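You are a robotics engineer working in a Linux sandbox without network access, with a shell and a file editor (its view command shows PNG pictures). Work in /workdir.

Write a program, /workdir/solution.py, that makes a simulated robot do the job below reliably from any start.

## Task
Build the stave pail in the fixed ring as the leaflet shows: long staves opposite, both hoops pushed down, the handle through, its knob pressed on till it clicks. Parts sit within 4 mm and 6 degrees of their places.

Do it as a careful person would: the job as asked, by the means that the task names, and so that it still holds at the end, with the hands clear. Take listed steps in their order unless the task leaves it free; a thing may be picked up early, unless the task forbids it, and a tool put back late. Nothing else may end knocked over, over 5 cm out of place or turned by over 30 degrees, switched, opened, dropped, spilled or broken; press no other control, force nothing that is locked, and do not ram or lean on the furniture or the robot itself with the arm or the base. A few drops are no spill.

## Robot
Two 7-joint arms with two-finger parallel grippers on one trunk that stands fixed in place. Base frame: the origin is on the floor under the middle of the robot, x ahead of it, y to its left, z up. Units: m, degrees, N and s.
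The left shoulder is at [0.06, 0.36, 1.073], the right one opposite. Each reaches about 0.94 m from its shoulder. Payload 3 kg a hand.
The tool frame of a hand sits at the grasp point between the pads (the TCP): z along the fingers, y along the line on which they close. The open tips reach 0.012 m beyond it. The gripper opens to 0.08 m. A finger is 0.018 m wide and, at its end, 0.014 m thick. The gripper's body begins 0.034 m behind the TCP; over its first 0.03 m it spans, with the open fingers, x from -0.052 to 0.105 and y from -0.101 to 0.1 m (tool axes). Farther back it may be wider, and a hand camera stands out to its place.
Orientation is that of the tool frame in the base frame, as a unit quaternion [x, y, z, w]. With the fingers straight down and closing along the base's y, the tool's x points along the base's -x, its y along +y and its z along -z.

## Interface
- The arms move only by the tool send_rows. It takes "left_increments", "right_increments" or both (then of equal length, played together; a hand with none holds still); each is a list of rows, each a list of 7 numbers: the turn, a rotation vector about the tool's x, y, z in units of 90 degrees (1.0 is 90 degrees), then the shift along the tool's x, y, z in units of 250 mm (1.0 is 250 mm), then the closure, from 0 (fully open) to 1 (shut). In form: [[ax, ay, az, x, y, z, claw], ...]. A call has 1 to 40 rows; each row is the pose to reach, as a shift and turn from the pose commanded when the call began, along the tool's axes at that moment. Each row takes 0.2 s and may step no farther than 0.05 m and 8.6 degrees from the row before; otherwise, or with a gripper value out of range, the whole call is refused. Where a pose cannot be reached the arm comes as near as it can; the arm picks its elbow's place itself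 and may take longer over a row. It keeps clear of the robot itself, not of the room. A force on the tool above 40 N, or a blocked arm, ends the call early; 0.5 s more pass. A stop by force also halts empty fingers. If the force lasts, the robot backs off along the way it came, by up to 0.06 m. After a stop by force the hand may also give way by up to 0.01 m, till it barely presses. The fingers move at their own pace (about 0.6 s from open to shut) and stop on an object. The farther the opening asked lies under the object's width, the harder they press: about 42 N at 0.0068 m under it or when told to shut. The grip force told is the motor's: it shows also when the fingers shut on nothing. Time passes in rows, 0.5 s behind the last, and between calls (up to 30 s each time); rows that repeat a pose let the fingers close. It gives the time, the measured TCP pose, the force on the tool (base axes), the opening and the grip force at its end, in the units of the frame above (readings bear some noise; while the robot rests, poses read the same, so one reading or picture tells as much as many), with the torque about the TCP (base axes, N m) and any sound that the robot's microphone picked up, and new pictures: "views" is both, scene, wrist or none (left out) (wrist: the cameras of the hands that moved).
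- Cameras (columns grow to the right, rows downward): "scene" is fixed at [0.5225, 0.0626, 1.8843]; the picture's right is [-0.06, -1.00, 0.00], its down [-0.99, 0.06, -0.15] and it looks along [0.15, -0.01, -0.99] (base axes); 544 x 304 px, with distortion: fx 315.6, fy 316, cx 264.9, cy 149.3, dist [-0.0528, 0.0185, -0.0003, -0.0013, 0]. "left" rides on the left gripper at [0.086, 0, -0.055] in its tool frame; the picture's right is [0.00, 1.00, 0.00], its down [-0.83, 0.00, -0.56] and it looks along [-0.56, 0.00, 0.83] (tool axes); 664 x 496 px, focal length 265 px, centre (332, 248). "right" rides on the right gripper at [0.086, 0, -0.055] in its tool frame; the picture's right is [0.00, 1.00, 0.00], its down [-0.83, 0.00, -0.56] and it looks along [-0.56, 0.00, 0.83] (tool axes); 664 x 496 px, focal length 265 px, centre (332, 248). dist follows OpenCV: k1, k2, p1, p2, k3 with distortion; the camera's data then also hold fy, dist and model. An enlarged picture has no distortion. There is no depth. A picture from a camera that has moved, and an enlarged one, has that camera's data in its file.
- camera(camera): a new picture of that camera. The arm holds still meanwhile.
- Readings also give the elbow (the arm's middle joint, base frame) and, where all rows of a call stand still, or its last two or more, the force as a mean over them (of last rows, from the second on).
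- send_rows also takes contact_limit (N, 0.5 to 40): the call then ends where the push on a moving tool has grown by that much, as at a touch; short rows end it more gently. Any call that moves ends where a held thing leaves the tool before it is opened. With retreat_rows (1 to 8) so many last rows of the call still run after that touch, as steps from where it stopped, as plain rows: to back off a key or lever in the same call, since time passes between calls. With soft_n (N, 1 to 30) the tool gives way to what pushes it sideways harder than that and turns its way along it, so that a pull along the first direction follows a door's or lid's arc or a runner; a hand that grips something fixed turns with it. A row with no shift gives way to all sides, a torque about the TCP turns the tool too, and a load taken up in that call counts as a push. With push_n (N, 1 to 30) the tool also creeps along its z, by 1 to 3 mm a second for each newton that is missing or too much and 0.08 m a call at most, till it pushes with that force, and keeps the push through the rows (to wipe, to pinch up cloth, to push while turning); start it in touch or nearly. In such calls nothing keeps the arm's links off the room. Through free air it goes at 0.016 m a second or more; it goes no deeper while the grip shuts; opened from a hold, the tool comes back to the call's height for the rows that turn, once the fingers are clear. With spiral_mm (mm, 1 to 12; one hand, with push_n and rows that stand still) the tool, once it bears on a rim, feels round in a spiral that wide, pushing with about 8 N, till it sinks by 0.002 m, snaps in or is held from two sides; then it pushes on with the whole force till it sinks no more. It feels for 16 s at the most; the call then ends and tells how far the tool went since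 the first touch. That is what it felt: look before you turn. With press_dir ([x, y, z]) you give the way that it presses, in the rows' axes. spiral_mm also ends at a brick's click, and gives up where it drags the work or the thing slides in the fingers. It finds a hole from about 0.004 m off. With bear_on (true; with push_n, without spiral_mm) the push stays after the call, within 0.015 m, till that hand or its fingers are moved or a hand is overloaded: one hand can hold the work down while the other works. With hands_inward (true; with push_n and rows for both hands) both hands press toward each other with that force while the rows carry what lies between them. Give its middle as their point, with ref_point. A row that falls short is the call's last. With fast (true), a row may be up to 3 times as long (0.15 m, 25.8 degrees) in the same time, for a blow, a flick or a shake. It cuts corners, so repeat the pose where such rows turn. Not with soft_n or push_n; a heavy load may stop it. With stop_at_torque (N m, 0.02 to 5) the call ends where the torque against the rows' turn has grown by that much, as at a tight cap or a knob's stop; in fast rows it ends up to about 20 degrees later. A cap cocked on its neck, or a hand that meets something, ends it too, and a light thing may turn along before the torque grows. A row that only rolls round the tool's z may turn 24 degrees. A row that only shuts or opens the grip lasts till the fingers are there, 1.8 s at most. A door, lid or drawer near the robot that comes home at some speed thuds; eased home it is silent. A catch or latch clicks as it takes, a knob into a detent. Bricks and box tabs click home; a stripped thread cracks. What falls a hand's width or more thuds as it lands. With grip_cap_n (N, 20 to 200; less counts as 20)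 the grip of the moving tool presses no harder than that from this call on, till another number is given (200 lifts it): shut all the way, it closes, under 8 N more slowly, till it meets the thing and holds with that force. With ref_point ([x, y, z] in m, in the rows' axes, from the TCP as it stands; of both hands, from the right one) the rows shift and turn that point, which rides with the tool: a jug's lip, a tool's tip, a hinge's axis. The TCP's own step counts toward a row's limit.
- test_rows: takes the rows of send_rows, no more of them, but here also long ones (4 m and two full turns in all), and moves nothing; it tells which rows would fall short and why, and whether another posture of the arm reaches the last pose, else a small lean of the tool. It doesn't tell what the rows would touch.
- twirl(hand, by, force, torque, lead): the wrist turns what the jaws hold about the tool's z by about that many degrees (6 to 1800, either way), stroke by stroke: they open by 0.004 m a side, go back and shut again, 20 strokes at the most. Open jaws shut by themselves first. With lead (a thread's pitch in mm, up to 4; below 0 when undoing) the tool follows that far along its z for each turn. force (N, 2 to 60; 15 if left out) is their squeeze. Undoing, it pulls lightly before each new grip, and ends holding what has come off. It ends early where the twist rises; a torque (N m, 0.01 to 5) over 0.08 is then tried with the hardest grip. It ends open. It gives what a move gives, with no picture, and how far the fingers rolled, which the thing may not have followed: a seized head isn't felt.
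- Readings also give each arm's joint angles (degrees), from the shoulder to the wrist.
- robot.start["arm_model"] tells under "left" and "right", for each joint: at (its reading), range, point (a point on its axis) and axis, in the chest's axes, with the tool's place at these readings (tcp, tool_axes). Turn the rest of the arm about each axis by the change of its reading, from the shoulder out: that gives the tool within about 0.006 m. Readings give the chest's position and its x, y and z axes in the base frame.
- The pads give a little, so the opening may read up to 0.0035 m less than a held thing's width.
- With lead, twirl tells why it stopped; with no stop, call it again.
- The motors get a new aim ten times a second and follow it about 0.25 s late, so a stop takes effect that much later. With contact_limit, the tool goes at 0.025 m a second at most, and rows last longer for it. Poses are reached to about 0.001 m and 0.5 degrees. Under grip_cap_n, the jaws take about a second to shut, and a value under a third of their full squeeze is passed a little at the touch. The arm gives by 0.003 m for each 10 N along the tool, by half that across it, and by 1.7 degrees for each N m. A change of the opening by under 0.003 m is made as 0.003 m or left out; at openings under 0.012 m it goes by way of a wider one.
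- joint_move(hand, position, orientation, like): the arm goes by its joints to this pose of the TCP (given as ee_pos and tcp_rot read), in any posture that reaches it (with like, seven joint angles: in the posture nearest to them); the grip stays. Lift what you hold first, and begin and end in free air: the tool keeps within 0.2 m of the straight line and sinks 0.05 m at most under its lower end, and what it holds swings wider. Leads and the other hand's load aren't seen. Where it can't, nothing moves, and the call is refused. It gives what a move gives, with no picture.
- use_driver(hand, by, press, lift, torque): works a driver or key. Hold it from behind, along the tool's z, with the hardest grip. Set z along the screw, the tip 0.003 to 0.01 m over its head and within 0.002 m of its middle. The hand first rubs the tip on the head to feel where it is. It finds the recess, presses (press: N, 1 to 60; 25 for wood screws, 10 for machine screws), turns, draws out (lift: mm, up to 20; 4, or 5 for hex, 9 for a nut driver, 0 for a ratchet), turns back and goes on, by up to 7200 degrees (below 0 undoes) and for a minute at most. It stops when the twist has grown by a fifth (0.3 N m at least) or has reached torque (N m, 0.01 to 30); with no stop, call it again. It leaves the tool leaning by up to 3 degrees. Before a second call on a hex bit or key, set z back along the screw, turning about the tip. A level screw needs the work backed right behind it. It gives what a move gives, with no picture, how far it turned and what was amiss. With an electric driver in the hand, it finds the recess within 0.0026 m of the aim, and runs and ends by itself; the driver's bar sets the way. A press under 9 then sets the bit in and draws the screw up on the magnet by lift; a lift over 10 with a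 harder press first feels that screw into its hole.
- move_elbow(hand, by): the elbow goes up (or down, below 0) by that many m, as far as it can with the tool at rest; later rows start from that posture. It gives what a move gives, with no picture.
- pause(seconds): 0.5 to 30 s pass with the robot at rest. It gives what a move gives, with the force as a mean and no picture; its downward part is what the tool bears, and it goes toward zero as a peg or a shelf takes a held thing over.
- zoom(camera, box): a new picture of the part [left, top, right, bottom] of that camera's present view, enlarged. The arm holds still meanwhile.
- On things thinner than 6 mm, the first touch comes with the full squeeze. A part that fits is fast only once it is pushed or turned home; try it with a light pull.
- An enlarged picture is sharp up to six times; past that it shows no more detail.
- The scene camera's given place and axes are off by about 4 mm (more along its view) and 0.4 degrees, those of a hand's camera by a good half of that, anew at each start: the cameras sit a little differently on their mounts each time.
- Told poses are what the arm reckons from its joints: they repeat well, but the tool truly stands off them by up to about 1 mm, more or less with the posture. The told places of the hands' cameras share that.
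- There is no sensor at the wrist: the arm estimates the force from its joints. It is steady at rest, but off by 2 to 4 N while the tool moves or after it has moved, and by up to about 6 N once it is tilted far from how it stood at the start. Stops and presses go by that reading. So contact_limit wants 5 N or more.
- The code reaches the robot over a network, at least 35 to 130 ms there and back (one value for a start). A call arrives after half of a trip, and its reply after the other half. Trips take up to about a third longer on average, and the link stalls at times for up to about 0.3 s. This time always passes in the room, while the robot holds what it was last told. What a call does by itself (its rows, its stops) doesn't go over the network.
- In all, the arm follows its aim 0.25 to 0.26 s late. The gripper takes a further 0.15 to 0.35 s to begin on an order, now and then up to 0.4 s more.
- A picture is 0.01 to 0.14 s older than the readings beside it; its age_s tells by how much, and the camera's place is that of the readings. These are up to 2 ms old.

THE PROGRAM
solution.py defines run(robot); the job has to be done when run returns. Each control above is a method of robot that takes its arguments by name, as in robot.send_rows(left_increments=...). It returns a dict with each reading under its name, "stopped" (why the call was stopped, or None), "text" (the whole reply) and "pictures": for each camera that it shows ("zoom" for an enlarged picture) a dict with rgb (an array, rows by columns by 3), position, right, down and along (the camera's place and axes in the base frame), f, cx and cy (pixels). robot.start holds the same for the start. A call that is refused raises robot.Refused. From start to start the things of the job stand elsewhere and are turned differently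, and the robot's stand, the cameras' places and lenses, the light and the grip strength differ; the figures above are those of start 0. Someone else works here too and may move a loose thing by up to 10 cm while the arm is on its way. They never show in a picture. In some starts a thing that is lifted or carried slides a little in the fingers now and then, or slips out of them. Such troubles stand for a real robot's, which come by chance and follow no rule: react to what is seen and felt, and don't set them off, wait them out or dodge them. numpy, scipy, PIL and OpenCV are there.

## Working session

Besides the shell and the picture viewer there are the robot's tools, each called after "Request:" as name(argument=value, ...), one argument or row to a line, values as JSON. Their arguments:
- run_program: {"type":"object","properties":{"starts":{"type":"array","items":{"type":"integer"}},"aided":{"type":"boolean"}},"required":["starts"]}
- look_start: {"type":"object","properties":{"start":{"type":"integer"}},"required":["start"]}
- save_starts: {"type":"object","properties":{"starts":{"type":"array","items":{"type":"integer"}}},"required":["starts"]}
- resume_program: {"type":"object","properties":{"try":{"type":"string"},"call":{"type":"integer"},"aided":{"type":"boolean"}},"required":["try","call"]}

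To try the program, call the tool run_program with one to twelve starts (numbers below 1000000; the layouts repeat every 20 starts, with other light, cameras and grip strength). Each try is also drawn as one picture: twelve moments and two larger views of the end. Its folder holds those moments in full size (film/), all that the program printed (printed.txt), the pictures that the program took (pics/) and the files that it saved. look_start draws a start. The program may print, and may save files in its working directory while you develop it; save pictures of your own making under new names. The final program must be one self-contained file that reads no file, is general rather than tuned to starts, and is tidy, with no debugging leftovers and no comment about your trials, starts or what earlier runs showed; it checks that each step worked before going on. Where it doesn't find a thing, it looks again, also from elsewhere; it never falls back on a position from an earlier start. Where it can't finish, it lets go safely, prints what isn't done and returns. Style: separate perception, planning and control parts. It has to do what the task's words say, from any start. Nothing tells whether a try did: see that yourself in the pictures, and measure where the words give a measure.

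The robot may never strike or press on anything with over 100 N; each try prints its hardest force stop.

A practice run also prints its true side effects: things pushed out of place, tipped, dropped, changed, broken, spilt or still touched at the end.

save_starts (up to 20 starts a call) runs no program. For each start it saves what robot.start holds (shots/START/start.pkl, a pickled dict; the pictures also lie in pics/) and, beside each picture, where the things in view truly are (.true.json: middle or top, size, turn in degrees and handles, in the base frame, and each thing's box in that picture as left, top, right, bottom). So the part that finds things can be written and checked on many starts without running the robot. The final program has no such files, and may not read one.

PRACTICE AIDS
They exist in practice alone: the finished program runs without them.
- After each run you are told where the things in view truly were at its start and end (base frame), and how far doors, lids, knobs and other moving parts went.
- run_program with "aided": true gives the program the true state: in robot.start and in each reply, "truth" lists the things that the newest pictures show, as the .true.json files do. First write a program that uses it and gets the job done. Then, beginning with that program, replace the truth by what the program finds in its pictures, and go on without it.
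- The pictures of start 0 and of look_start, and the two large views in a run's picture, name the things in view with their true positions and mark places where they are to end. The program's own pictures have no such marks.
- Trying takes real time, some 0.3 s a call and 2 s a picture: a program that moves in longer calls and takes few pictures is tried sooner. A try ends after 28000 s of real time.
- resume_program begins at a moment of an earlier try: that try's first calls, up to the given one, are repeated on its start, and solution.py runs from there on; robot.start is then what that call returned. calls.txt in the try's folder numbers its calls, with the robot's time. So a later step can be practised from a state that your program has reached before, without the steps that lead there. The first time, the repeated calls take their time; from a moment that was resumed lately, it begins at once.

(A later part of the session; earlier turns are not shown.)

```bash
cd /workdir; cat dev/src/30_views.py dev/src/31_finding.py
```

```text
# ======================================================================================
# Perception: laying shapes over the edges in pictures
# ======================================================================================

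def camera_pose(picture):
    """The camera's told pose: x to the picture's right, y downward, z along the view."""
    return pose(picture["position"], frame(picture["along"], np.array(picture["down"])))


def sampled(image, pixels):
    """The image's channels at (column, row) places of shape (n, m, 2); zero outside it."""
    pixels = np.asarray(pixels, np.float32)
    return np.concatenate([cv2.remap(image, part, None, cv2.INTER_LINEAR)
                           for part in np.array_split(pixels, len(pixels) // 30000 + 1)])


class View:
    """A picture with its camera's pose, and the fingers in front of the lens if there are any."""

    def __init__(self, picture, camera, fingers=None):
        rgb = np.ascontiguousarray(picture["rgb"], np.uint8)
        self.focal = np.array([picture["f"], picture.get("fy", picture["f"])])
        self.centre = np.array([picture["cx"], picture["cy"]]) - 0.5
        if np.any(picture.get("dist", 0)):
            matrix = np.vstack([np.column_stack([np.diag(self.focal), self.centre]), Z])
            rgb = cv2.undistort(rgb, matrix, np.array(picture["dist"]))
        self.size = np.array(rgb.shape[1::-1])
        self.pose, self.fingers = camera, fingers
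        self.lab = cv2.cvtColor(rgb.astype(np.float32) / 255, cv2.COLOR_RGB2Lab)
        smooth = cv2.GaussianBlur(self.lab, (0, 0), 1.0)
        self.slopes = [cv2.Sobel(smooth, -1, dx, 1 - dx, scale=1 / 8) for dx in (1, 0)]
        self._grains = {}

    def project(self, points):
        """The pixels of points, and the size of a pixel there."""
        local = inward(self.pose, points)
        depths = np.maximum(local[..., 2:], 0.01)
        return self.centre + self.focal * local[..., :2] / depths, depths[..., 0] / self.focal[0]

    def shows(self, points, others=()):
        """Which points lie in the picture with nothing in front of them."""
        pixels = self.project(points)[0]
        seen = np.all((pixels > 3) & (pixels < self.size - 4), axis=1)
        blockers = [(body, -2e-4) for body in others]
        if self.fingers:
            seen &= (inward(self.pose, points) @ [0, 1, -0.8]) < 0
            blockers.append((self.fingers, 0.001))
        eye = self.pose[:3, 3]
        for body, growth in blockers:
            ahead = body.middle - eye
            near = seen & (np.linalg.norm(np.cross(unit(points - eye), ahead), axis=1)
                           < body.shape.radius + 0.004)
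            if near.any():
                seen[near] = ~body.shape.hides(inward(body.pose, eye),
                                               inward(body.pose, points[near]), growth)
        return seen

    def edges_of(self, body, others=()):
        """The indices of the body's edge samples that should show here."""
        shape = body.shape
        rays = unit(inward(body.pose, self.pose[:3, 3]) - shape.points)
        facing = dot(shape.normals, rays[:, None]) > 0
        showing = (facing[:, 0] != facing[:, 1]) | (shape.sharp & facing.all(axis=1))
        indices = np.flatnonzero(showing & (np.abs(dot(rays, shape.tangents)) < 0.97))
        return indices[self.shows(outward(body.pose, shape.points[indices]), [body, *others])]

    def normals_of(self, body, indices):
        """The pixels of edge samples, the directions across the edges, and the pixel size."""
        points = outward(body.pose, body.shape.points[indices])
        pixels, scales = self.project(points)
        ahead = self.project(points + 1e-4 * body.shape.tangents[indices] @ body.pose[:3, :3].T)[0]
        return pixels, unit(ahead - pixels)[:, ::-1] * [1, -1], scales

    def tint(self):
        """The colours with their brightness taken out."""
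        return cv2.GaussianBlur(self.lab[..., 1:] / (self.lab[..., :1] + 16), (0, 0), 0.7)

    def foreground(self, table_tint):
        """From 0 where the picture has the table's colour to 1 where it has another."""
        along = self.tint() @ unit(table_tint).astype(np.float32) / np.linalg.norm(table_tint)
        return np.clip((0.65 - along) / 0.3, 0, 1).astype(np.float32)

    def grain(self, blur):
        """How clearly the edges run one way, as a vector at twice their angle."""
        level = round(math.log2(blur) * 2)
        if level not in self._grains:
            across, down = self.slopes
            xx, yy, xy = dot(across, across), dot(down, down), dot(across, down)
            grain = np.dstack([xx - yy, 2 * xy]) / (xx + yy + 2.5 ** 2)[..., None]
            self._grains[level] = cv2.GaussianBlur(grain, (0, 0), 2 ** (level / 2))
        return self._grains[level]

    def match(self, body, others, reach):
        """For the body's showing edge samples, the picture's likeliest edge within reach."""
        indices = self.edges_of(body, others)
        if not len(indices):
            return Matches(self, *(np.zeros(s) for s in ((0, 3), (0, 2), (0, 2), 0, 0, 0)))
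        pixels, normals, scales = self.normals_of(body, indices)
        reaches = np.maximum(reach / scales, 1.5)[:, None]
        offsets = span(reaches.max() + 1, 0.5)
        places = pixels[:, None] + offsets[:, None] * normals[:, None]
        across, down = (sampled(slope, places) for slope in self.slopes)
        nx, ny = normals.T[..., None, None]
        strengths = (np.linalg.norm(across * nx + down * ny, axis=2)
                     - 0.7 * np.linalg.norm(down * nx - across * ny, axis=2))
        before, middle, after = strengths[:, :-2], strengths[:, 1:-1], strengths[:, 2:]
        offsets = offsets[1:-1]
        peaks = (middle >= before) & (middle > after) & (middle > 0.5) & (np.abs(offsets) <= reaches)
        merits = peaks * np.sqrt(np.maximum(middle, 0)) * np.exp(-(offsets / reaches) ** 2)
        best = np.arange(len(indices)), merits.argmax(axis=1)
        bend = np.minimum(before[best] - 2 * middle[best] + after[best], -1e-6)
        found = offsets[best[1]] + np.clip(0.25 * (before[best] - after[best]) / bend, -0.25, 0.25)
        weights = peaks[best] * middle[best] ** 2 / (middle[best] ** 2 + 1.5 ** 2)
        return Matches(self, body.shape.points[indices], pixels + found[:, None] * normals,
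                       normals, scales, weights, body.shape.votes[indices])


@dataclass
class Matches:
    """Points of a shape, with the edges in a view that they should lie on."""
    view: View
    points: np.ndarray
    pixels: np.ndarray
    normals: np.ndarray
    scales: np.ndarray
    weights: np.ndarray
    votes: np.ndarray

    def misses(self, body_pose):
        """How far the points lie beside their edges, in metres, with the shape at that pose."""
        pixels = self.view.project(outward(body_pose, self.points))[0]
        return dot(pixels - self.pixels, self.normals) * self.scales


def search(views, body, shifts, step, others=(), samples=90):
    """How well the edges in the views bear the body out, for each shift of it: -1 to 1."""
    total, count = np.zeros(len(shifts)), 0
    centred = Body(body.shape, shifted(body.pose, shifts.mean(axis=0)))
    for view in views:
        indices = view.edges_of(centred, others)
        indices = indices[::len(indices) // samples + 1]
        if len(indices) < 8:
            continue
        _, normals, scales = view.normals_of(centred, indices)
        doubled = np.column_stack([normals[:, 0] ** 2 - normals[:, 1] ** 2, 2 * normals.prod(axis=1)])
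        grain = view.grain(max(0.4 * step / scales.mean(), 0.5))
        points = outward(body.pose, body.shape.points[indices])
        votes = body.shape.votes[indices] / body.shape.votes.mean()
        total += dot(sampled(grain, view.project(points + shifts[:, None])[0]), doubled) @ votes
        count += votes.sum()
    return total / max(count, 0.3 * samples)


def align(pairs_at, slack, others, reach):
    """The parameters that lay bodies best over their views.

    pairs_at(parameters) lists (view, body) pairs. The parameters are expected to be zero,
    give or take their slack.
    """
    slack = np.asarray(slack, float)
    free = np.diag(slack)[:, slack > 0]
    state = np.zeros(free.shape[1])
    for width in np.maximum(reach * np.array([1, 1, 0.6, 0.4, 0.25, 0.15]), 0.0007):
        matches = [view.match(body, others, width) for view, body in pairs_at(free @ state)]
        weights = np.concatenate([m.weights * m.votes for m in matches])
        noise = np.maximum(np.concatenate([m.scales for m in matches]) * 0.6, 0.3 * width)

        def misses(trial):
            return np.concatenate([m.misses(body.pose) for m, (_, body)
                                   in zip(matches, pairs_at(free @ trial))]) / noise

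        errors = misses(state)
        slopes = np.array([misses(state + 0.01 * d) - errors for d in np.eye(len(state))]) / 0.01
        step = np.zeros(len(state))
        for _ in range(4):
            trust = 0.6 * weights / (1 + (errors + step @ slopes) ** 2)
            step = -np.linalg.solve((slopes * trust) @ slopes.T + np.eye(len(state)),
                                    slopes @ (trust * errors) + state)
        state += step
    return free @ state


def fit(views, body, slack, others=(), pivot=None, reach=0.003):
    """The body where the views show it. The slack is in its own axes, in metres and degrees."""
    pivot = body.shape.middle if pivot is None else pivot

    def moved(change):
        return Body(body.shape, twisted(body.pose, change, pivot))

    return moved(align(lambda change: [(view, moved(change)) for view in views],
                       np.r_[slack[:3], np.radians(slack[3:])], others, reach))


def support(views, body, others=()):
    """The share of the body's showing edges that the views bear out."""
    matches = [view.match(body, others, 0.0007) for view in views]
    return sum(m.weights @ m.votes for m in matches) / max(sum(m.votes.sum() for m in matches), 20)


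# ======================================================================================
# Perception: finding the parts
# ======================================================================================

WORK_AREA = np.array([(0.5, -0.5), (1.1, 0.7)])
TABLE_HEIGHTS = np.arange(0.64, 0.86, 0.015)
MAP_CELL = 0.002
LEAST_SUPPORT, GOOD_SUPPORT = 0.35, 0.75


def work_area_points(height):
    low, high = WORK_AREA
    xs, ys = (np.arange(a, b, MAP_CELL) for a, b in zip(low, high))
    return grid(xs, ys, [height]).reshape(len(xs), len(ys), 3)


def measure_table_tint(view):
    """The colour that most of the work area has."""
    points = work_area_points(TABLE_HEIGHTS.mean())[::8, ::8].reshape(-1, 3)
    tints = sampled(view.tint(), view.project(points[view.shows(points)])[0][None])[0]
    neighbours = (np.linalg.norm(tints[:, None] - tints[::10], axis=2) < 0.08).sum(axis=0)
    return np.median(tints[np.linalg.norm(tints - tints[::10][neighbours.argmax()], axis=1) < 0.15], axis=0)


def footprints(view, table_tint, variants, count=3, known=()):
    """The places where one of the variants would cover the table as the view shows it covered.

    The variants are bodies with their middles over the origin. The best comes first, and what
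    lies in or behind known bodies is left out.
    """
    foreground, maps, found = view.foreground(table_tint), {}, []
    for body in variants:
        height = round(body.middle[2], 3)
        if height not in maps:
            points = work_area_points(height)
            maps[height] = points, sampled(foreground - 0.3, view.project(points)[0])
        points, cover = maps[height]
        steps = span(body.shape.radius + 0.014, MAP_CELL)
        distances = body.distance(grid(steps, steps, [height])).reshape(len(steps), -1)
        inside, around = distances < 0.0008, (distances > 0.004) & (distances < 0.012)
        scores = cv2.filter2D(cover, -1, (inside / inside.sum() - around / around.sum()).astype(np.float32),
                              borderType=cv2.BORDER_CONSTANT)
        peaks = (scores == cv2.dilate(scores, np.ones((11, 11)))) & (scores > 0.12)
        found += [(score, Body(body.shape, shifted(body.pose, point * [1, 1, 0])))
                  for score, point in zip(scores[peaks], points[peaks])]
    best = []
    for _, body in sorted(found, key=lambda item: -item[0]):
        if (all(np.linalg.norm((body.middle - other.middle)[:2]) > 0.03 for other in best)
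                and all(body.distance(other.cloud).min() > -0.004 for other in known)
                and view.shows(body.middle[None], known)[0]):
            best.append(body)
            if len(best) == count:
                break
    return best


def centred(shape, axes, height, over=(0, 0)):
    """The shape, so turned, with its middle at that height over a place."""
    return Body(shape, pose(np.r_[over[:2], height] - axes @ shape.middle, axes))


def best_fit(views, variants, shifts, step, slack, others=(), pivot=None, tries=2):
    """The best supported body among the shifted variants, fitted, and its support."""
    rough = []
    for body in variants:
        scores = search(views, body, shifts, step, others)
        rough.append((scores.max(), Body(body.shape, shifted(body.pose, shifts[scores.argmax()]))))
    fitted = [fit(views, body, slack, others, pivot, reach=1.2 * step)
              for _, body in sorted(rough, key=lambda item: -item[0])[:tries]]
    return max(((body, support(views, body, others)) for body in fitted), key=lambda item: item[1])


def level_shifts(reach, step):
    return grid(span(reach, step), span(reach, step), [0])


def upright_pail(matrix):
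    """The pail's frame, turned by whole staves so that its x points most nearly ahead."""
    return pose(matrix[:3, 3], turn(Z, wrapped(azimuth(matrix[:3, 0]), period=STAVE_SPAN)))


def find_pail(view, table_tint):
    """The pail's frame from one wide view, or None."""
    discs = [centred(RING_DISC, np.eye(3), height - RING_FOOT) for height in TABLE_HEIGHTS]
    for disc in footprints(view, table_tint, discs):
        ray = unit(disc.middle - view.pose[:3, 3])
        shifts = (level_shifts(0.009, 0.003)[:, None] + span(0.04, 0.008)[:, None] * ray).reshape(-1, 3)
        turned = [Body(BOTTOM, disc.pose @ pose(axes=turn(Z, yaw))) for yaw in np.arange(0, STAVE_SPAN, 4)]
        bottom, _ = best_fit([view], turned, shifts, 0.003, [0.01, 0.01, 0.02, 0, 0, 3], tries=4)
        ring = Body(RING, bottom.pose)
        if support([view], bottom, [ring]) > 0.5 and support([view], ring, [bottom]) > 0.35:
            return upright_pail(bottom.pose)
    return None


def calibrate(views, pail):
    """The pail's frame and the camera's correction, from views of the bottom from all round."""
    def pairs_at(change):
        correction, frame_now = twisted(np.eye(4), change[6:12]), twisted(pail, change[:6])
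        return [(view, Body(BOTTOM, view.pose @ inverse(view.pose @ correction) @ shifted(frame_now, own)))
                for view, own in zip(views, change[12:].reshape(-1, 3))]

    slack = ([0.008] * 3 + [0, 0, 0.04] + [0.002, 0.002, 0.004] + [0.005] * 3 + [0.0004] * 3 * len(views))
    change = align(pairs_at, slack, [Body(RING, pail)], 0.008)
    if np.median([support([view], body, [Body(RING, body.pose)]) for view, body in pairs_at(change)]) < 0.6:
        raise Trouble("the views of the bottom do not agree")
    return twisted(pail, change[:6]), twisted(np.eye(4), change[6:12])


def find_rack(view, table_tint, pail):
    """The rack from one wide view, or None."""
    height = pail[2, 3] + RING_FOOT + RACK_HEIGHT / 2
    boxes = [centred(RACK, turn(Z, yaw), height) for yaw in range(-45, 45, 5)]
    return next(iter(footprints(view, table_tint, boxes, 1, [Body(RING, pail), Body(BOTTOM, pail)])), None)


def paleness(views, stave, shifts):
    """How pale the views show a short stave's top, for each shift of it: 0 to 1."""
    top = outward(stave.pose, grid([mid_wall(SHORT_HEIGHT)], span(0.012, 0.006), [SHORT_HEIGHT]))
    return np.mean([sampled(view.lab[..., 0], view.project(top + shifts[:, None])[0]).min(axis=1)
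                    for view in views], axis=0) / 100


def find_racked_staves(views, rack):
    """The ten staves, which all face one way, as views from above show them."""
    tiles = level_shifts(0.12, 0.06) + rack.pose[:3, 3] * [1, 1, 0]
    shifts = level_shifts(0.03, 0.002)
    places = (tiles[:, None] + shifts).reshape(-1, 3)

    def peaks(shape, yaw, count, others):
        stave = centred(shape, turn(Z, yaw), rack.pose[2, 3] + RACK_FLOOR + shape.middle[2])
        all_but_the_tops = Body(RACK, shifted(rack.pose, (2 * shape.middle[2] - 0.07) * Z))
        scores = np.concatenate([search(views, stave, tile + shifts, 0.002, [all_but_the_tops, *others], 60)
                                 for tile in tiles])
        if shape is SHORT_STAVE:
            scores += paleness(views, stave, places)
        found, total = list(others), 0.0
        while len(found) < len(others) + count:
            for other in found:
                scores[np.linalg.norm((places - other.middle)[:, :2], axis=1) < 0.04] = -1
            found.append(Body(shape, shifted(stave.pose, places[scores.argmax()])))
            total += scores.max()
        return total, yaw, found

    _, yaw, shorts = max((peaks(SHORT_STAVE, azimuth(rack.pose[:3, 0]) + way, STAVE_COUNT - 2, [])
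                          for way in (0, 90, 180, 270)), key=lambda option: option[0])
    staves = peaks(LONG_STAVE, yaw, 2, shorts)[2]
    for stave in staves:
        others = [rack, *all_but(staves, stave)]
        stave.pose = fit(views, stave, [0.003, 0.003, 0.0003, 0, 0, 2], others).pose
        if support(views, stave, others) < LEAST_SUPPORT:
            raise Trouble("the staves in the rack cannot all be made out")
    return staves


def leaning(place, lean, sway=0.0, shift=(0, 0, 0)):
    """A stave's pose, leaning outward and swaying sideways about its foot by so many degrees."""
    return twisted(place, np.r_[shift, np.radians([sway, lean, 0])], FOOT)


def stance(stave, place):
    """The stave's lean and sway in degrees, and the shift of its foot, as against a place."""
    relative = inverse(place) @ stave.pose
    up = relative[:3, 2]
    return (math.degrees(math.atan2(up[0], up[2])), math.degrees(math.atan2(-up[1], up[2])),
            outward(relative, FOOT) - FOOT)


def slid_to(stave, seen):
    """The upright stave's pose, moved along its row in the rack to where it was seen."""
    return shifted(stave.pose, stance(seen, stave.pose)[2][1] * stave.pose[:3, 1])


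def refind_racked(views, shape, place, others, reach):
    """A stave within reach of its place in the rack, where it may slide and lean; or None."""
    variants = [Body(shape, leaning(place, lean)) for lean in np.arange(-14, 12, 1.0)]
    shifts = span(reach, 0.002)[:, None] * place[:3, 1]
    stave, share = best_fit(views, variants, shifts, 0.002, [0.0007, 0.003, 0.0005, 0.3, 2, 2], others, FOOT)
    return stave if share > LEAST_SUPPORT else None


def refind_seated(views, stave, place, others):
    """A stave at its place in the ring, even if it leans or stands high; or None."""
    variants = [Body(stave.shape, leaning(place, lean, sway))
                for lean in np.arange(-18, 18.1, 1.0) for sway in (-2, 0, 2)]
    shifts = grid([0], span(0.004, 0.002), [0, 0.004, 0.008, 0.012, 0.016]) @ place[:3, :3].T
    slack = [0.001, 0.002, 0.001, 0.7, 2, 1.5]
    expected = fit(views, stave, slack, others, FOOT)
    share = support(views, expected, others)
    if share < GOOD_SUPPORT:
        other, other_share = best_fit(views, variants, shifts, 0.002, slack, others, FOOT, 4)
        if other_share > share + 0.12:
            expected, share = other, other_share
    return expected if share > LEAST_SUPPORT else None


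def refind_held(views, tool, load, others):
    """The held body's pose in the tool frame, after it may have slid between the pads; or None."""
    def slid(change):
        return Body(load.shape, twisted(tool, change) @ load.pose)

    def refined(start):
        slack = np.r_[0.002, 0.0005, 0.003, np.radians([1, 2, 1.5])]
        body = slid(start + align(lambda change: [(view, slid(start + change)) for view in views],
                                  slack, others, 0.003))
        return support(views, body, others), body

    shifts = grid(span(0.008, 0.002), span(0.002, 0.001), span(0.012, 0.002))
    rough = []
    for swing in np.radians(span(12, 1.5)):
        scores = search(views, slid(np.r_[0, 0, 0, 0, swing, 0]), shifts @ tool[:3, :3].T, 0.002, others)
        rough.append((scores.max(), np.r_[shifts[scores.argmax()], 0, swing, 0]))
    share, body = refined(np.zeros(6))
    for _, start in sorted(rough, key=lambda item: -item[0])[:3]:
        other_share, other_body = refined(start)
        if other_share > share + 0.04:
            share, body = other_share, other_body
    return Body(load.shape, inverse(tool) @ body.pose) if share > LEAST_SUPPORT else None


def resting_poses(shape, table_height):
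    """The ways in which a loose part may rest on the table, each with its middle over the origin."""
    def on_its_side(step, heights):
        return [centred(shape, frame(way, np.cross(way, Z)), table_height + height)
                for way in (turn(Z, yaw) @ X for yaw in range(0, 360, step)) for height in heights]

    if shape is HANDLE:
        return on_its_side(5, (0.009, REST_HEIGHT))
    upright = [centred(shape, np.eye(3), table_height + shape.middle[2])]
    return upright + on_its_side(20, (HEAD_RADIUS,)) if shape is KNOB else upright


def refind_resting(views, variants, near, reach, others):
    """The variant that rests within reach of a place, fitted; or None."""
    rough = []
    for variant in variants:
        body = centred(variant.shape, variant.pose[:3, :3], variant.middle[2], near)
        shifts = level_shifts(reach, 0.002)
        scores = search(views, body, shifts, 0.003, others)
        rough.append((scores.max(), Body(body.shape, shifted(body.pose, shifts[scores.argmax()]))))
    fitted = []
    for _, body in sorted(rough, key=lambda item: -item[0])[:5]:
        upward = np.abs(body.pose[2, :3])
        slack = np.r_[0.003 - 0.002 * upward, 1.0 + 5.0 * upward] * [1, 1, 1, 1, 1, 0]
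        body = fit(views, body, slack, others, reach=0.004)
        fitted.append((support(views, body, others), body))
    share, body = max(fitted, key=lambda item: item[0])
    return body if share > LEAST_SUPPORT + 0.1 else None


def clutter(view, table_tint):
    """A function that tells how much of the table is covered at the given points, from 0 to 1."""
    foreground = view.foreground(table_tint)
    return lambda points: sampled(foreground, view.project(points)[0][None]).mean()


def refind_hoop(views, shape, pail, others):
    """A hoop round the pail, even if it has stuck on its way down; or None."""
    seat = hoop_seat(shape, pail)
    tilts = [np.eye(3)] + [turn(turn(Z, yaw) @ X, tilt) for tilt in (3, 6, 10) for yaw in range(0, 360, 30)]
    variants = [Body(shape, seat @ pose(axes=tilt)) for tilt in tilts]
    shifts = grid([0], [0], np.arange(0, LONG_HEIGHT - shape.ledge, 0.002))
    slack = [0.0015, 0.0015, 0.002, 2, 2, 0]
    seated = fit(views, Body(shape, seat), slack, others)
    share = support(views, seated, others)
    hoop, other_share = best_fit(views, variants, shifts, 0.002, slack, others, tries=4)
    if other_share < share + 0.08:
        hoop, other_share = seated, share
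    return hoop if other_share > LEAST_SUPPORT else None


def register(view, landmarks, others):
    """Shifts the view's camera so that it sees the landmarks where they are known to stand.

    Returns that shift.
    """
    def pairs_at(shift):
        return [(view, Body(body.shape, shifted(body.pose, shift))) for body in landmarks]

    shift = align(pairs_at, [0.001] * 3, others, 0.004)
    view.pose = shifted(view.pose, -shift)
    return shift
```

```bash
cd /workdir; cat dev/src/40_routes.py dev/src/41_staves.py
```

```text
# ======================================================================================
# Planning: what an arm can reach, and its ways through free air
# ======================================================================================

DOWN = frame(-Z, Y)


def poses_of(coordinates):
    """Tool poses from rows of (x, y, z, tilt about x, tilt about y, yaw from DOWN)."""
    coordinates = np.atleast_2d(coordinates)
    tilts = Rotation.from_rotvec(coordinates[:, 3:] * [1, 1, 0])
    yaws = Rotation.from_rotvec(coordinates[:, 3:] * [0, 0, 1])
    poses = np.tile(np.eye(4), (len(coordinates), 1, 1))
    poses[:, :3, :3] = (tilts * yaws).as_matrix() @ DOWN
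    poses[:, :3, 3] = coordinates[:, :3]
    return poses


def effort(first, second):
    """The length of a way between coordinates, with turns counted in."""
    return np.linalg.norm((second - first) * [1, 1, 1, 0.25, 0.25, 0.2], axis=-1)


class Kinematics:
    """One arm's reach with its elbow up. Its twist is the hand's turn on the wrist, in degrees."""

    def __init__(self, model, chest):
        points = outward(chest, model["point"])
        axes = np.array(model["axis"]) @ chest[:3, :3].T
        self.first_tool = chest @ pose(model["tcp"], frame(*np.array(model["tool_axes"])[[2, 1]]))
        self.shoulder = points[0]
        self.upper_arm = np.linalg.norm(points[3] - points[0])
        self.forearm = np.linalg.norm(points[4] - points[3])
        self.crook = math.acos(abs(unit(points[4] - points[3]) @ unit(axes[4])))
        wrist = inward(self.first_tool, points[5])
        self.behind, self.aside = -wrist[2], math.hypot(*wrist[:2])
        self.sense = -np.sign(axes[6] @ self.first_tool[:3, 2])
        self.twist_zero = azimuth(wrist) - self.sense * model["at"][6]
        self.twist_range = np.sort(self.twist_at(np.array(model["range"][6])))

    def twist_at(self, last_joint):
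        return self.twist_zero + self.sense * last_joint

    def spare(self, tools):
        """How much farther the arm could stretch."""
        way = tools[..., :3, 3] - self.shoulder
        along = dot(way, tools[..., :3, 2])
        across = np.sqrt(np.maximum(dot(way, way) - along ** 2, 0))
        return self.upper_arm + self.forearm - np.hypot(along - self.behind, across - self.aside)

    def _posture(self, tools):
        """The way from the hand's stem to the wrist, and the forearm's direction."""
        z = tools[..., :3, 2]
        stem = tools[..., :3, 3] - self.behind * z - self.shoulder
        forearm = unit(stem)
        for _ in range(3):
            side = -unit(forearm - z * dot(forearm, z)[..., None])
            wrist = stem + self.aside * side
            length = np.linalg.norm(wrist, axis=-1)
            cosine = (self.forearm ** 2 + length ** 2 - self.upper_arm ** 2) / (2 * self.forearm * length)
            dip = (np.arccos(np.clip(cosine, -1, 1)) + self.crook)[..., None]
            ahead = unit(wrist)
            forearm = ahead * np.cos(dip) - unit(Z - ahead * ahead[..., 2:]) * np.sin(dip)
        return side, forearm

    def wrist_angles(self, tools):
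        """The twist, the bend between forearm and hand, and that bend's roll from downward."""
        side, forearm = self._posture(tools)
        z = tools[..., :3, 2]
        twist = np.degrees(np.arctan2(dot(side, tools[..., :3, 1]), dot(side, tools[..., :3, 0])))
        roll = angle(np.cross(forearm, z), np.cross(forearm, -Z))
        return wrapped(twist, self.twist_range.mean()), angle(forearm, z), roll

    def wrist_distance(self, tool, points):
        """How far each point is from the wrist, which bulges out on one side."""
        side, forearm = self._posture(tool)
        wrist = tool[:3, 3] - self.behind * tool[:3, 2] + self.aside * side
        bulge = wrist + WRIST_BULGE * unit(np.cross(tool[:3, 2], forearm))
        return np.linalg.norm(points[:, None] - [wrist, bulge], axis=2).min(axis=1) - WRIST_RADIUS

    def gaps(self, tools, opening, points):
        """How near the hand or its wrist comes to each point, on its way through the poses."""
        gaps = np.full(len(points), 1.0)
        for tool in tools:
            near = (np.abs(inward(tool, points) - [0.03, 0, -0.14]) < [0.11, 0.13, 0.18]).all(axis=1)
            gaps[near] = np.minimum(gaps[near], hand_distance(tool, opening, points[near]))
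            gaps = np.minimum(gaps, self.wrist_distance(tool, points))
        return gaps

    def twist_room(self, tools):
        """Degrees left to the end of the twist, with what a swing of the elbow adds."""
        twist = self.wrist_angles(tools)[0]
        swing = np.interp(self.spare(tools), [0.0, 0.03], [-4.0, 10.0])
        return np.minimum(twist - self.twist_range[0], self.twist_range[1] - twist) + swing

    def ease(self, tools):
        """Above zero where the arm is neither stretched, twisted to its end nor straight at the wrist."""
        _, bend, roll = self.wrist_angles(tools)
        return np.min([(self.spare(tools) - 0.002) / 0.002, self.twist_room(tools) / 3,
                       (bend - 20) / 20, (130 - roll) / 20], axis=0)

    def coordinates(self, tool, twist=None):
        """The inverse of poses_of, with the yaw counted the way that the wrist can go."""
        tilt = unit(np.cross(-Z, tool[:3, 2])) * math.radians(angle(-Z, tool[:3, 2]))
        yaw = azimuth((rotation(-tilt) @ tool[:3, :3] @ DOWN.T)[:, 0])
        leaning = [np.r_[tool[:3, 3], share * tilt[:2], math.radians(yaw)] for share in np.linspace(0, 1, 8)]
        twists = self.wrist_angles(poses_of(leaning))[0]
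        by_tilt = wrapped(np.diff(twists)).sum()
        upright = (twists[-1] if twist is None else twist) - by_tilt
        yaw = wrapped(yaw, upright + azimuth(tool[:3, 3] - self.shoulder))
        return np.r_[tool[:3, 3], tilt[:2], math.radians(yaw)]


class Relief:
    """The heights of all that stands above a floor, grown by a clearance."""

    CELL, CORNER, CELLS = 0.004, np.array([0.0, -1.0]), (400, 500)

    def __init__(self, floor, points, clearance=0.012):
        heights = np.full(self.CELLS, floor, np.float32)
        np.maximum.at(heights, self._cells(points), points[:, 2])
        size = 2 * round(clearance / self.CELL) + 1
        disc = cv2.getStructuringElement(cv2.MORPH_ELLIPSE, (size, size))
        self.heights = cv2.dilate(heights, disc) + 0.008

    def _cells(self, points):
        cells = np.rint((points[..., :2] - self.CORNER) / self.CELL).astype(int)
        cells = np.clip(cells, 0, np.array(self.CELLS) - 1)
        return cells[..., 0], cells[..., 1]

    def clears(self, tools, cloud):
        """Whether a cloud that rides on the tool stays above everything, for each pose."""
        points = cloud @ np.swapaxes(tools[..., :3, :3], -1, -2) + tools[..., None, :3, 3]
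        return (points[..., 2] > self.heights[self._cells(points)]).all(axis=-1)


class Router:
    """Finds ways and viewpoints for a hand with all that it carries."""

    def __init__(self, kinematics, relief, cloud):
        self.kinematics, self.relief, self.cloud = kinematics, relief, cloud
        self.random = np.random.default_rng(0)

    def admits(self, tools):
        return (self.kinematics.ease(tools) > 0) & self.relief.clears(tools, self.cloud)

    def _is_open(self, start, goal):
        count = max(2, math.ceil(effort(start, goal) / 0.012))
        tools = poses_of(np.linspace(start, goal, count + 1))
        ease, twists = self.kinematics.ease(tools), self.kinematics.wrist_angles(tools)[0]
        return (ease.min() >= min(0, ease[0], ease[-1]) and np.abs(np.diff(twists)).max() < 30
                and self.relief.clears(tools[1:-1], self.cloud).all())

    def _corners(self, start, goal):
        if self._is_open(start, goal):
            return []
        lifted = grid([0], [0], np.arange(0.02, 0.25, 0.02), [0], [0], [0])
        for spread in (0.5, 1.0, 2.0):
            shares = np.repeat(self.random.choice([0, 0, 0.25, 0.5, 0.75, 1, 1], (900, 2)), 3, axis=1)
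            noise = self.random.normal(size=(900, 6)) * [0.05, 0.05, 0.05, 0.15, 0.15, 0.3]
            vias = start + shares * (goal - start) + spread * (noise + [0, 0, 0.04, 0, 0, 0])
            vias = vias[self.admits(poses_of(vias))]
            vias = vias[np.argsort(effort(start, vias) + effort(vias, goal))][:200]
            vias = sorted([*vias, *(via for via in np.r_[start + lifted, goal + lifted]
                                    if self.admits(poses_of(via))[0])],
                          key=lambda via: effort(start, via) + effort(via, goal))
            firsts, lasts = [], []
            for via in vias:
                from_start, to_goal = self._is_open(start, via), self._is_open(via, goal)
                if from_start and to_goal:
                    return [via]
                firsts += [via] * int(from_start)
                lasts += [via] * int(to_goal)
            pairs = sorted(itertools.product(firsts[:25], lasts[:25]),
                           key=lambda p: effort(start, p[0]) + effort(*p) + effort(p[1], goal))
            for pair in pairs[:250]:
                if self._is_open(*pair):
                    return list(pair)
        raise NoWay("there is no free way for the hand")

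    def route(self, start, twist, goal):
        """The poses of a free way, spaced as rows."""
        ends = [self.kinematics.coordinates(start, twist), self.kinematics.coordinates(goal)]
        corners = [ends[0], *self._corners(*ends), ends[1]]
        poses = []
        for first, second in zip(corners, corners[1:]):
            way = second - first
            count = math.ceil(max(np.linalg.norm(way[:3]) / 0.04,
                                  (np.linalg.norm(way[3:5]) + abs(way[5])) / math.radians(8), 1))
            poses += list(poses_of(np.linspace(first, second, count + 1)[1:]))
        return poses

    def viewpoint(self, mount, target, direction, distance, twist, level=None):
        """The free tool pose that comes nearest to the wish.

        The camera is to stand at that distance and in that direction from the target, with the
        direction `level`, if one is given, running across its picture.
        """
        count = 6000
        directions = unit(unit(direction) + self.random.normal(size=(count, 3))
                          * self.random.choice([0.03, 0.15, 0.4], (count, 1)))
        distances = distance * np.exp(self.random.choice([-0.15, 0, 0, 0.15, 0.3, 0.5], count))
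        sides = unit(np.cross(directions, self.random.normal(size=(count, 3))))
        cameras = np.tile(np.eye(4), (count, 1, 1))
        cameras[:, :3, :3] = np.stack([np.cross(directions, sides), sides, -directions], axis=-1)
        cameras[:, :3, 3] = target + directions * distances[:, None]
        tools = cameras @ inverse(mount)
        twists, bends, rolls = self.kinematics.wrist_angles(tools)
        costs = ((angle(directions, direction) / 15) ** 2 + (np.log(distances / distance) / 0.25) ** 2
                 + ((twists - twist) / 50) ** 2)
        if level is not None:
            costs += (wrapped(angle(cameras[:, :3, 0], level), period=180) / 8) ** 2
        easy = ((self.kinematics.spare(tools) > 0.008) & (self.kinematics.twist_room(tools) > 20)
                & (bends > 35) & (bends < 140) & (rolls < 70))
        for tool in tools[easy][np.argsort(costs[easy])]:
            if self.relief.clears(shifted(tool, -0.01 * Z), self.cloud):
                return tool
        raise NoWay("the camera cannot get a look at it")


# ======================================================================================
# Planning: grips on the staves, and their ways into the ring
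# ======================================================================================

GROOVE_AIM = 0.0008
FACE_OPENING, EDGE_OPENING, LET_GO_OPENING, NUDGE_OPENING = 0.028, 0.072, 0.018, 0.024
LOOSE_EDGE_OPENING = 0.052


def face_grip(side, slant=0.0, offset=0.0, depth=0.012):
    """The tool in a short stave's frame, with the pads on its faces and the tips so deep."""
    height = SHORT_HEIGHT - depth + FINGERTIP
    return pose([mid_wall(height), offset, height], frame(turn(STAVE_OUT, slant) @ -STAVE_UP, side * STAVE_OUT))


def edge_grip(side, slant):
    """The tool in a long stave's frame, with the pads on its edges beside the hole."""
    return pose([mid_wall(HOLE_HEIGHT) + 0.001, 0, HOLE_HEIGHT + 0.003],
                frame(turn(Y, slant) @ -STAVE_UP, side * Y))


def shortfall(values, wanted):
    return np.maximum(wanted - np.asarray(values), 0)


class Surroundings:
    """The bodies round a stave's place, for measuring the gaps to them point by point."""

    def __init__(self, bodies, place):
        middle = outward(place, SHORT_STAVE.middle)
        self.neighbours = [(body, body.cloud) for body in bodies
                           if np.linalg.norm((body.middle - middle)[:2]) < 0.06]
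        cloud = np.concatenate([np.zeros((0, 3)), *(body.cloud for body in bodies)])
        self.tops = cloud[cloud[:, 2] > place[2, 3] + LEDGES[1]]

    def hand_gaps(self, tool, opening):
        return hand_distance(tool, opening, self.tops)

    def gaps(self, stave):
        own = stave.cloud
        return np.concatenate([[1.0], *(np.r_[body.distance(own), stave.distance(cloud)]
                                        for body, cloud in self.neighbours)])


@dataclass
class Seating:
    """A way to bring a stave home: the grip, and how the stave stands when it is let go."""
    cost: float
    grip: np.ndarray
    lean: float = 0.0
    sway: float = 0.0
    rise: float = 0.002


def strain(kinematics, tool):
    """How far a pose is from being reached with ease, as a length."""
    return (shortfall(kinematics.spare(tool), 0.005)
            + 0.0003 * shortfall(kinematics.twist_room(tool), 3.0))


def plan_long_seating(kinematics, source, place, racked, seated):
    """The least slanted grip that reaches both the stave in the rack and its place."""
    def seating(side, slant):
        grip = edge_grip(side, slant)
        cost = 1e-4 * slant
        for end, surroundings in ((source, racked), (place, seated)):
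            tools = np.array([shifted(end, rise * Z) @ grip for rise in (0, 0.06)])
            way_in = [backed(tools[0], distance) for distance in np.arange(0, 0.1, 0.02)]
            cost += (shortfall(kinematics.spare(tools), 0.012).sum() + 10 * strain(kinematics, tools).sum()
                     + 0.02 * shortfall(kinematics.ease(tools), 0).sum()
                     + shortfall(kinematics.gaps(way_in, EDGE_OPENING, surroundings.tops), 0.018).sum())
        return Seating(cost, grip)

    return min((seating(side, slant) for side in (-1, 1) for slant in range(0, 80, 2)),
               key=lambda option: option.cost)


def plan_short_seating(kinematics, source, place, seated):
    """The grip, and the least lean at letting go, that keep the hand clear and within reach."""
    def unpack(side, values):
        lean, sway, slant, offset, rise, depth = values
        return Seating(0.0, face_grip(side, slant, offset / 1000, depth / 1000), lean, sway, rise / 1000)

    def faults(values, side):
        plan = unpack(side, values)
        stave = Body(SHORT_STAVE, leaning(place, plan.lean, plan.sway, plan.rise * Z))
        tool = stave.pose @ plan.grip
        return np.r_[500 * shortfall(seated.hand_gaps(tool, LET_GO_OPENING), 0.007),
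                     1000 * shortfall(seated.gaps(stave), 0.0002),
                     10000 * strain(kinematics, tool),
                     10000 * strain(kinematics, shifted(source, 0.06 * Z) @ plan.grip),
                     (values - [0, 0, 0, 0, 3, 13]) * [0.35, 0.5, 0.07, 0.1, 0.2, 0.6]]

    options = []
    for side, lean, slant in itertools.product((-1, 1), (0, -8), (-15, 0, 15)):
        start = np.array([lean, 0, slant, 0, 6.0, 12.0])
        if np.linalg.norm(faults(start, side)) < 300:
            result = least_squares(faults, start, args=(side,), max_nfev=30, x_scale=[1, 1, 3, 3, 2, 2],
                                   bounds=([-12, -8, -30, -12, 3, 10], [5, 8, 30, 12, 9, 13]))
            options.append(unpack(side, result.x))
            options[-1].cost = result.cost
    return min(options, key=lambda option: option.cost, default=Seating(math.inf, np.eye(4)))


def plan_descent(router, load, place, plan, seated):
    """The held stave's poses from free air down to where it is let go."""
    grip = inverse(load.pose)

    def stave_at(values, rise):
        out, aside, lean, sway = values
        return Body(load.shape, leaning(place, lean, sway, (out / 1000, aside / 1000, rise)))

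    def faults(values, rise, below):
        stave = stave_at(values, rise)
        tool = stave.pose @ grip
        wanted = np.interp(rise, [0.012, 0.03, 0.06], [0.0002, 0.002, 0.005])
        in_groove = np.interp(rise, [0.016, 0.03], [20, 0.03])
        aim = np.interp(rise, [0.003, 0.01], [0, 1000 * GROOVE_AIM])
        return np.r_[500 * shortfall(seated.hand_gaps(tool, LET_GO_OPENING), 0.007),
                     np.interp(rise, [0.01, 0.03], [1000, 400]) * shortfall(seated.gaps(stave), wanted),
                     10000 * strain(router.kinematics, tool),
                     (values - below) * [0.15, 0.15, 0.25, 0.25],
                     (values[:2] - [aim, 0]) * in_groove, 0.05 * values[2:]]

    values, staves = np.array([0, 0, plan.lean, plan.sway]), []
    for rise in np.r_[np.arange(plan.rise, 0.036, 0.008), np.arange(0.045, 0.26, 0.015)]:
        values = least_squares(faults, values, args=(rise, values), max_nfev=25, x_scale=[2, 2, 1, 1]).x
        stave = stave_at(values, rise)
        tool = stave.pose @ grip
        if (router.kinematics.spare(tool) < 0.002 or seated.gaps(stave).min() < -0.003
                or seated.hand_gaps(tool, LET_GO_OPENING).min(initial=1.0) < -0.001):
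            break
        staves.append(stave.pose)
        if rise > 0.04 and router.relief.clears(shifted(tool, -0.003 * Z), router.cloud):
            return staves[::-1]
    raise Trouble("as it is held, there is no way down to the stave's place")


def plan_nudge(kinematics, stave, place, axes, seated):
    """The cost of the tool pose at which a fingertip has pushed a leaning stave upright, and that pose.

    The fingers straddle the stave's top, with the tool's axes near to the given ones.
    """
    way = -np.sign(stance(stave, place)[0])
    side = -way * np.sign(axes[:, 1] @ place[:3, 0])
    height = 2 * stave.shape.middle[2] - 0.007
    radius = inner_radius(height) - 0.002 if way > 0 else outer_radius(height) + 0.002

    def tool_at(values):
        turned = rotation(np.radians(values[:3])) @ axes
        corners = np.array([[x, side * NUDGE_OPENING / 2, FINGERTIP] for x in (-0.009, 0.009)]) @ turned.T
        foremost = abs((corners[0] - corners[1]) @ place[:3, 0]) / 2
        return pose(outward(place, [radius - way * foremost, values[3] / 1000, height]) - corners.mean(axis=0),
                    turned)

    def faults(values):
        tool = tool_at(values)
        return 1000 * np.r_[0.4 * shortfall(seated.hand_gaps(tool, NUDGE_OPENING), 0.007),
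                            10 * strain(kinematics, tool), values * [7e-5, 7e-5, 7e-5, 1e-4]]

    best = min((least_squares(faults, [0, 0, yaw, 0], max_nfev=25, bounds=([-23, -23, -26, -12], [23, 23, 26, 12]))
                for yaw in (-17, 0, 17)), key=lambda result: result.cost)
    return best.cost, tool_at(best.x)
```

```bash
cd /workdir; cat dev/src/42_loose.py dev/src/60_control.py
```

```text
# ======================================================================================
# Planning: fingertip touches, and grips on the hoops, the handle and the knob
# ======================================================================================

HOOP_OPENING, ROUND_OPENING = 0.024, 0.04
GUARD_RETREAT = 0.009


@dataclass
class Option:
    """A pose to choose from, and what speaks against it."""
    cost: float
    pose: np.ndarray


def awkwardness(kinematics, tools, opening, obstacles):
    """How hard a row of poses is to reach and how near the hand comes to obstacles, as a length."""
    tools = np.array(tools)
    return (shortfall(kinematics.spare(tools), 0.015).sum() + 10 * strain(kinematics, tools).sum()
            + 0.02 * shortfall(kinematics.ease(tools), 0.5).sum()
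            + 10 * np.linalg.norm(shortfall(kinematics.gaps(tools, opening, obstacles), 0.015) ** 2))


def finger_corners(tool, opening):
    return outward(tool, np.concatenate([grid(*box.T) for box in finger_boxes(opening)]))


def plan_guard(kinematics, place, obstacles):
    """The pose at which the shut fingertips touch the inner face of a long stave at its place."""
    tips = finger_corners(np.eye(4), 0.0)
    tips = tips[tips[:, 2] > 0]
    stave = outward(place, LONG_STAVE.cloud)
    obstacles = obstacles[np.linalg.norm(obstacles - outward(place, LONG_HEIGHT * Z), axis=1) < 0.35]
    options = []
    for height, bearing, dip, roll in itertools.product((0.14, 0.178), range(-70, 71, 10), range(30, 61, 5),
                                                        range(0, 360, 15)):
        axes = turn(Z, bearing) @ turn(Y, 90 + dip) @ turn(Z, roll)
        spot = np.array([inner_radius(height), 0, height])
        tool = place @ pose(spot - max(tips @ axes.T, key=lambda tip: tip @ STAVE_OUT), axes)
        aloof = shifted(tool, -GUARD_RETREAT * place[:3, 0])
        tools = np.array([tool, aloof, backed(aloof, 0.03), backed(aloof, 0.06)])
        if (kinematics.ease(tools).min() > 0.3 and kinematics.spare(tools).min() > 0.006
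                and hand_distance(tool, 0.0, stave).min() > -0.0005):
            far = stave[np.linalg.norm(stave - outward(place, spot), axis=1) > 0.04]
            gap = kinematics.gaps(tools, 0.0, np.concatenate([obstacles, far])).min()
            options.append(Option(1e-5 * abs(bearing) - min(gap, 0.025), tool))
    best = min(options, key=lambda option: option.cost, default=Option(math.inf, None))
    if best.cost > -0.005:
        raise Trouble("the other hand cannot reach the stave")
    return best.pose


def hoop_grips(hoop):
    """Tool poses with the pads on the hoop's wall."""
    shape = hoop.shape
    for bearing, side, slant in itertools.product(range(0, 360, 10), (-1, 1), range(-24, 25, 6)):
        radial = turn(Z, bearing) @ X
        axes = frame(turn(radial, slant) @ -Z, side * radial)
        tips = shape.wall_radius * radial + 0.4 * shape.height * Z
        yield Option(3e-4 * abs(slant), hoop.pose @ pose(tips - FINGERTIP * axes[:, 2], axes))


def round_grips(body, table_height):
    """Tool poses with the pads on the knob or on the handle's head, and none ahead of its front."""
    front, best_slant = (ROD_LENGTH, 45) if body.shape is HANDLE else (0.001, 0)
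    axis = body.pose[:3, 2]
    bearings = range(0, 360, 10) if axis[2] > 0.7 else (azimuth(axis) - 90, azimuth(axis) + 90)
    hand = hand_cloud(ROUND_OPENING)
    for bearing, slant in itertools.product(bearings, range(-50, 51, 5)):
        across = turn(Z, bearing) @ X
        tool = pose(outward(body.pose, (front + 0.008) * Z), frame(turn(across, slant) @ -Z, across))
        ahead = front + 0.002 - inward(body.pose, finger_corners(tool, ROUND_OPENING))[:, 2].min()
        tool = shifted(tool, max(ahead, 0) * axis)
        sunk = table_height + 0.003 - outward(tool, hand)[:, 2].min()
        if tool[:3, 2] @ axis < 0.05 and sunk < 0.008:
            facing_away = body.shape is HANDLE and tool[2, 0] < 0
            yield Option(2e-4 * abs(abs(slant) - best_slant) + 0.01 * facing_away,
                         shifted(tool, max(sunk, 0) * Z))


def plan_transfer(kinematics, body, grips, goals, opening, obstacles, covered):
    """The grip, in the body's frame, that suits it both where it rests and at one of its goals."""
    def at_source(grip):
        tips = finger_corners(grip.pose, opening)
        tips = tips[tips[:, 2] < tips[:, 2].min() + 0.012] * [1, 1, 0] + body.middle * Z
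        return (grip.cost + 0.02 * covered(tips)
                + awkwardness(kinematics, [grip.pose, shifted(grip.pose, 0.06 * Z)], opening, obstacles))

    grips = [grip for grip in grips if kinematics.spare(grip.pose) > 0.003]
    options = []
    for cost, grip in sorted(((at_source(grip), grip) for grip in grips), key=lambda item: item[0])[:12]:
        own = inverse(body.pose) @ grip.pose
        options.append(Option(cost + plan_goal(kinematics, grip.pose, own, goals, opening, obstacles).cost, own))
    if not options:
        raise Trouble("it lies out of reach")
    return min(options, key=lambda option: option.cost).pose


def plan_goal(kinematics, tool, grip, goals, opening, obstacles):
    """The easiest goal for a body that the tool holds. A goal is a row of poses, by which the body arrives."""
    twist = kinematics.wrist_angles(tool)[0]

    def cost(tools):
        camera_below = max(-tools[-1][2, 0], 0)
        return (1e-5 * abs(kinematics.wrist_angles(tools[0])[0] - twist) + 0.005 * camera_below
                + awkwardness(kinematics, tools, opening, obstacles))

    return min((Option(cost(goal @ grip), goal) for goal in goals if kinematics.spare(goal @ grip).min() > 0),
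               key=lambda option: option.cost, default=Option(math.inf, None))


def centre_of_tops(staves, pail):
    """The pail's frame, shifted to the middle of the circle on which the short staves end."""
    top = [outer_radius(SHORT_HEIGHT), 0, SHORT_HEIGHT]
    tops = inward(pail, [outward(stave.pose, top) for stave in staves])[:, :2]
    a, b, _ = np.linalg.lstsq(np.column_stack([2 * tops, np.ones(len(tops))]), dot(tops, tops), rcond=None)[0]
    return pail @ pose((a, b, 0))


def hoop_goals(shape, centre):
    """A hoop's poses above the long staves, and round the tops of the short ones."""
    heights = (LONG_HEIGHT + 0.025, SHORT_HEIGHT - 0.4 * shape.height + 0.005)
    return np.array([[centre @ pose(height * Z, turn(Z, yaw)) for height in heights]
                     for yaw in range(0, 360, 10)])


def rolled_goals(origin, axis, run_up):
    """Poses with their z along an axis, first drawn back along it and then at the origin, in every roll."""
    level = frame(axis, np.cross(axis, Z))
    return np.array([[pose(origin + back * axis, level @ turn(Z, roll)) for back in (run_up, 0)]
                     for roll in range(-180, 180, 10)])


def plan_hoop_push(kinematics, shape, pail, bearings, obstacles):
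    """The pose at which the shut fingertips touch the rim of a hoop that is all the way down.

    The first of the bearings round the pail is the one most wanted.
    """
    top = shape.ledge + shape.height
    wall = outer_radius(top, LEDGES.index(shape.ledge) + 1) + 0.0015
    overhang = shape.wall_radius + 0.0011 - wall
    above = obstacles[inward(pail, obstacles)[:, 2] > top + 0.02]
    options = []
    for bearing, side, tilt in itertools.product(bearings, (-1, 1), range(10, 46, 5)):
        axes = frame(turn(Y, tilt) @ -Z, side * Y)
        edge = np.array([wall, 0, top + overhang * math.tan(math.radians(tilt))])
        tips = edge + 0.009 * (turn(Y, tilt) @ X)
        tool = pail @ pose(axes=turn(Z, bearing)) @ pose(tips - FINGERTIP * axes[:, 2], axes)
        if kinematics.spare(tool) > 0.005 and hand_distance(tool, 0.0, above).min() > 0.0035:
            options.append(Option(1e-4 * (abs(bearing - bearings[0]) + tilt)
                                  + awkwardness(kinematics, [tool, backed(tool, 0.04)], 0.0, above), tool))
    if not options:
        raise Trouble("the hoop cannot be reached with a fingertip")
    return min(options, key=lambda option: option.cost).pose


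# ======================================================================================
# Control: one arm with its gripper and camera
# ======================================================================================

class Arm:
    """Drives one arm. `load` is the body that it holds, posed in the tool frame, and `source` is
    the tool's pose when it took that body.

    `bias` and `correction` make up for the errors in the told poses of the arm and its camera.
    """

    def __init__(self, robot, name):
        self.robot, self.name = robot, name
        start = robot.start
        chest = pose(start["chest position"], np.array(start["chest axes"]).T)
        self.kinematics = Kinematics(start["arm_model"][name], chest)
        picture = start["pictures"][name]
        self.mount = inverse(self.kinematics.first_tool) @ camera_pose(picture)
        self.focal, self.centre = picture["f"], np.array([picture["cx"], picture["cy"]])
        self.picture_size = np.array(picture["rgb"].shape[1::-1])
        self.bias, self.correction = np.zeros(3), np.eye(4)
        self.load = self.source = None
        self.opening = FULL_OPENING
        self.read(start)

    def read(self, reply):
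        name = self.name
        self.tool = pose(reply[f"{name}_ee_pos"] + self.bias,
                         Rotation.from_quat(reply[f"{name}_tcp_rot"]).as_matrix())
        self.width = reply[f"{name}_gripper_width"]
        self.joints = np.array(reply[f"{name}_joint angles"])

    @property
    def twist(self):
        return self.kinematics.twist_at(self.joints[6])

    @property
    def camera(self):
        return self.tool @ self.mount @ self.correction

    def cloud(self):
        """Points on the hand and on its load, in the tool frame."""
        hand = hand_cloud(max(self.opening, self.width))
        return np.concatenate([hand, self.load.cloud]) if self.load else hand

    def held(self):
        return Body(self.load.shape, self.tool @ self.load.pose)

    def holding(self, load_pose):
        """The tool pose that brings the load to a pose."""
        return load_pose @ inverse(self.load.pose)

    def rows(self, poses):
        steps = [inverse(self.tool) @ goal for goal in poses]
        return [[*(Rotation.from_matrix(step[:3, :3]).as_rotvec() / (math.pi / 2)).tolist(),
                 *(step[:3, 3] / 0.25).tolist(), float(1 - self.opening / FULL_OPENING)]
                for step in steps]

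    def _send(self, poses, **options):
        reply = self.robot.send_rows(**{f"{self.name}_increments": self.rows(poses)}, **options)
        self.read(reply)
        if "left the tool" in (reply["stopped"] or ""):
            self.load = None
            raise Slipped("it slipped out of the fingers")
        if "out of reach" in reply["text"] and apart(self.tool, poses[-1])[0] > 0.003:
            raise Trouble(f"the {self.name} arm fell short")
        return reply

    def _calls(self, poses):
        """Cuts a way into calls, each of which begins where the tool then stands."""
        while poses:
            distance, swing = apart(self.tool, poses[0])
            if distance > 0.048 or swing > 8.4:
                poses = line(self.tool, poses[0], 0.04) + poses[1:]
            count = next((k for k, goal in enumerate(poses) if k == 40 or apart(self.tool, goal)[1] > 150),
                         len(poses))
            yield poses[:count]
            poses = poses[count:]

    def follow(self, poses, opening=None):
        """Goes through the poses, where nothing should be met."""
        if opening is not None:
            self.opening = opening
        for part in self._calls(list(poses)):
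            stop = self._send(part)["stopped"]
            if stop:
                raise Trouble(f"the {self.name} arm was stopped: {stop}")

    def feel(self, poses, limit=7.0):
        """Goes through the poses till something is touched, and tells whether it was."""
        return any(self._send(part, contact_limit=limit)["stopped"] for part in self._calls(list(poses)))

    def move(self, goal, step=0.015, opening=None):
        self.follow(line(self.tool, goal, step), opening)

    def settle(self, goal):
        """Takes out what is left of the error after a longer move."""
        for _ in range(3):
            distance, swing = apart(self.tool, goal)
            if distance < 0.0003 and swing < 0.2:
                return
            self.follow(line(self.tool, goal, 0.015) + [goal])

    def grip(self, opening):
        """Works the fingers with the tool at rest."""
        self.follow([self.tool] * 3, opening)

    def look(self, around=None):
        """A view from the hand's camera; enlarged, if there are points that it should frame."""
        if around is None:
            picture = self.robot.camera(camera=self.name)["pictures"][self.name]
        else:
            points = inward(self.camera, around)
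            pixels = self.centre + self.focal * points[:, :2] / np.maximum(points[:, 2:], 0.02)
            low, high = pixels.min(axis=0), pixels.max(axis=0)
            share = np.clip(np.max((high - low + 16) / self.picture_size), 1 / 6, 1)
            size = share * self.picture_size
            corner = np.clip((low + high - size) / 2, 0, self.picture_size - size)
            box = np.rint(np.r_[corner, corner + size]).astype(int).tolist()
            picture = self.robot.zoom(camera=self.name, box=box)["pictures"]["zoom"]
        camera = shifted(camera_pose(picture), self.bias) @ self.correction
        return View(picture, camera, Body(finger_shape(self.width), self.tool))

    def calibrate(self, bias, correction):
        self.tool = shifted(self.tool, bias - self.bias)
        self.kinematics.shoulder = self.kinematics.shoulder + bias - self.bias
        self.bias, self.correction = bias, correction

    def relax(self):
        """Brings an elbow that has wandered back up; the tool has to be in free air."""
        if abs(self.joints[2]) > 15:
            upright = self.joints * [0.5, 1, 0, 1, 0, 1, 1]
            self.read(self.robot.joint_move(
                hand=self.name, position=(self.tool[:3, 3] - self.bias).tolist(), like=upright.tolist(),
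                orientation=Rotation.from_matrix(self.tool[:3, :3]).as_quat().tolist()))


def shift_together(robot, shifts):
    """Shifts both hands at once, each by its own small vector, and returns the robot's reply."""
    reply = robot.send_rows(**{f"{arm.name}_increments": arm.rows([shifted(arm.tool, shift)] * 2)
                               for arm, shift in shifts.items()})
    for arm in shifts:
        arm.read(reply)
    return reply
```

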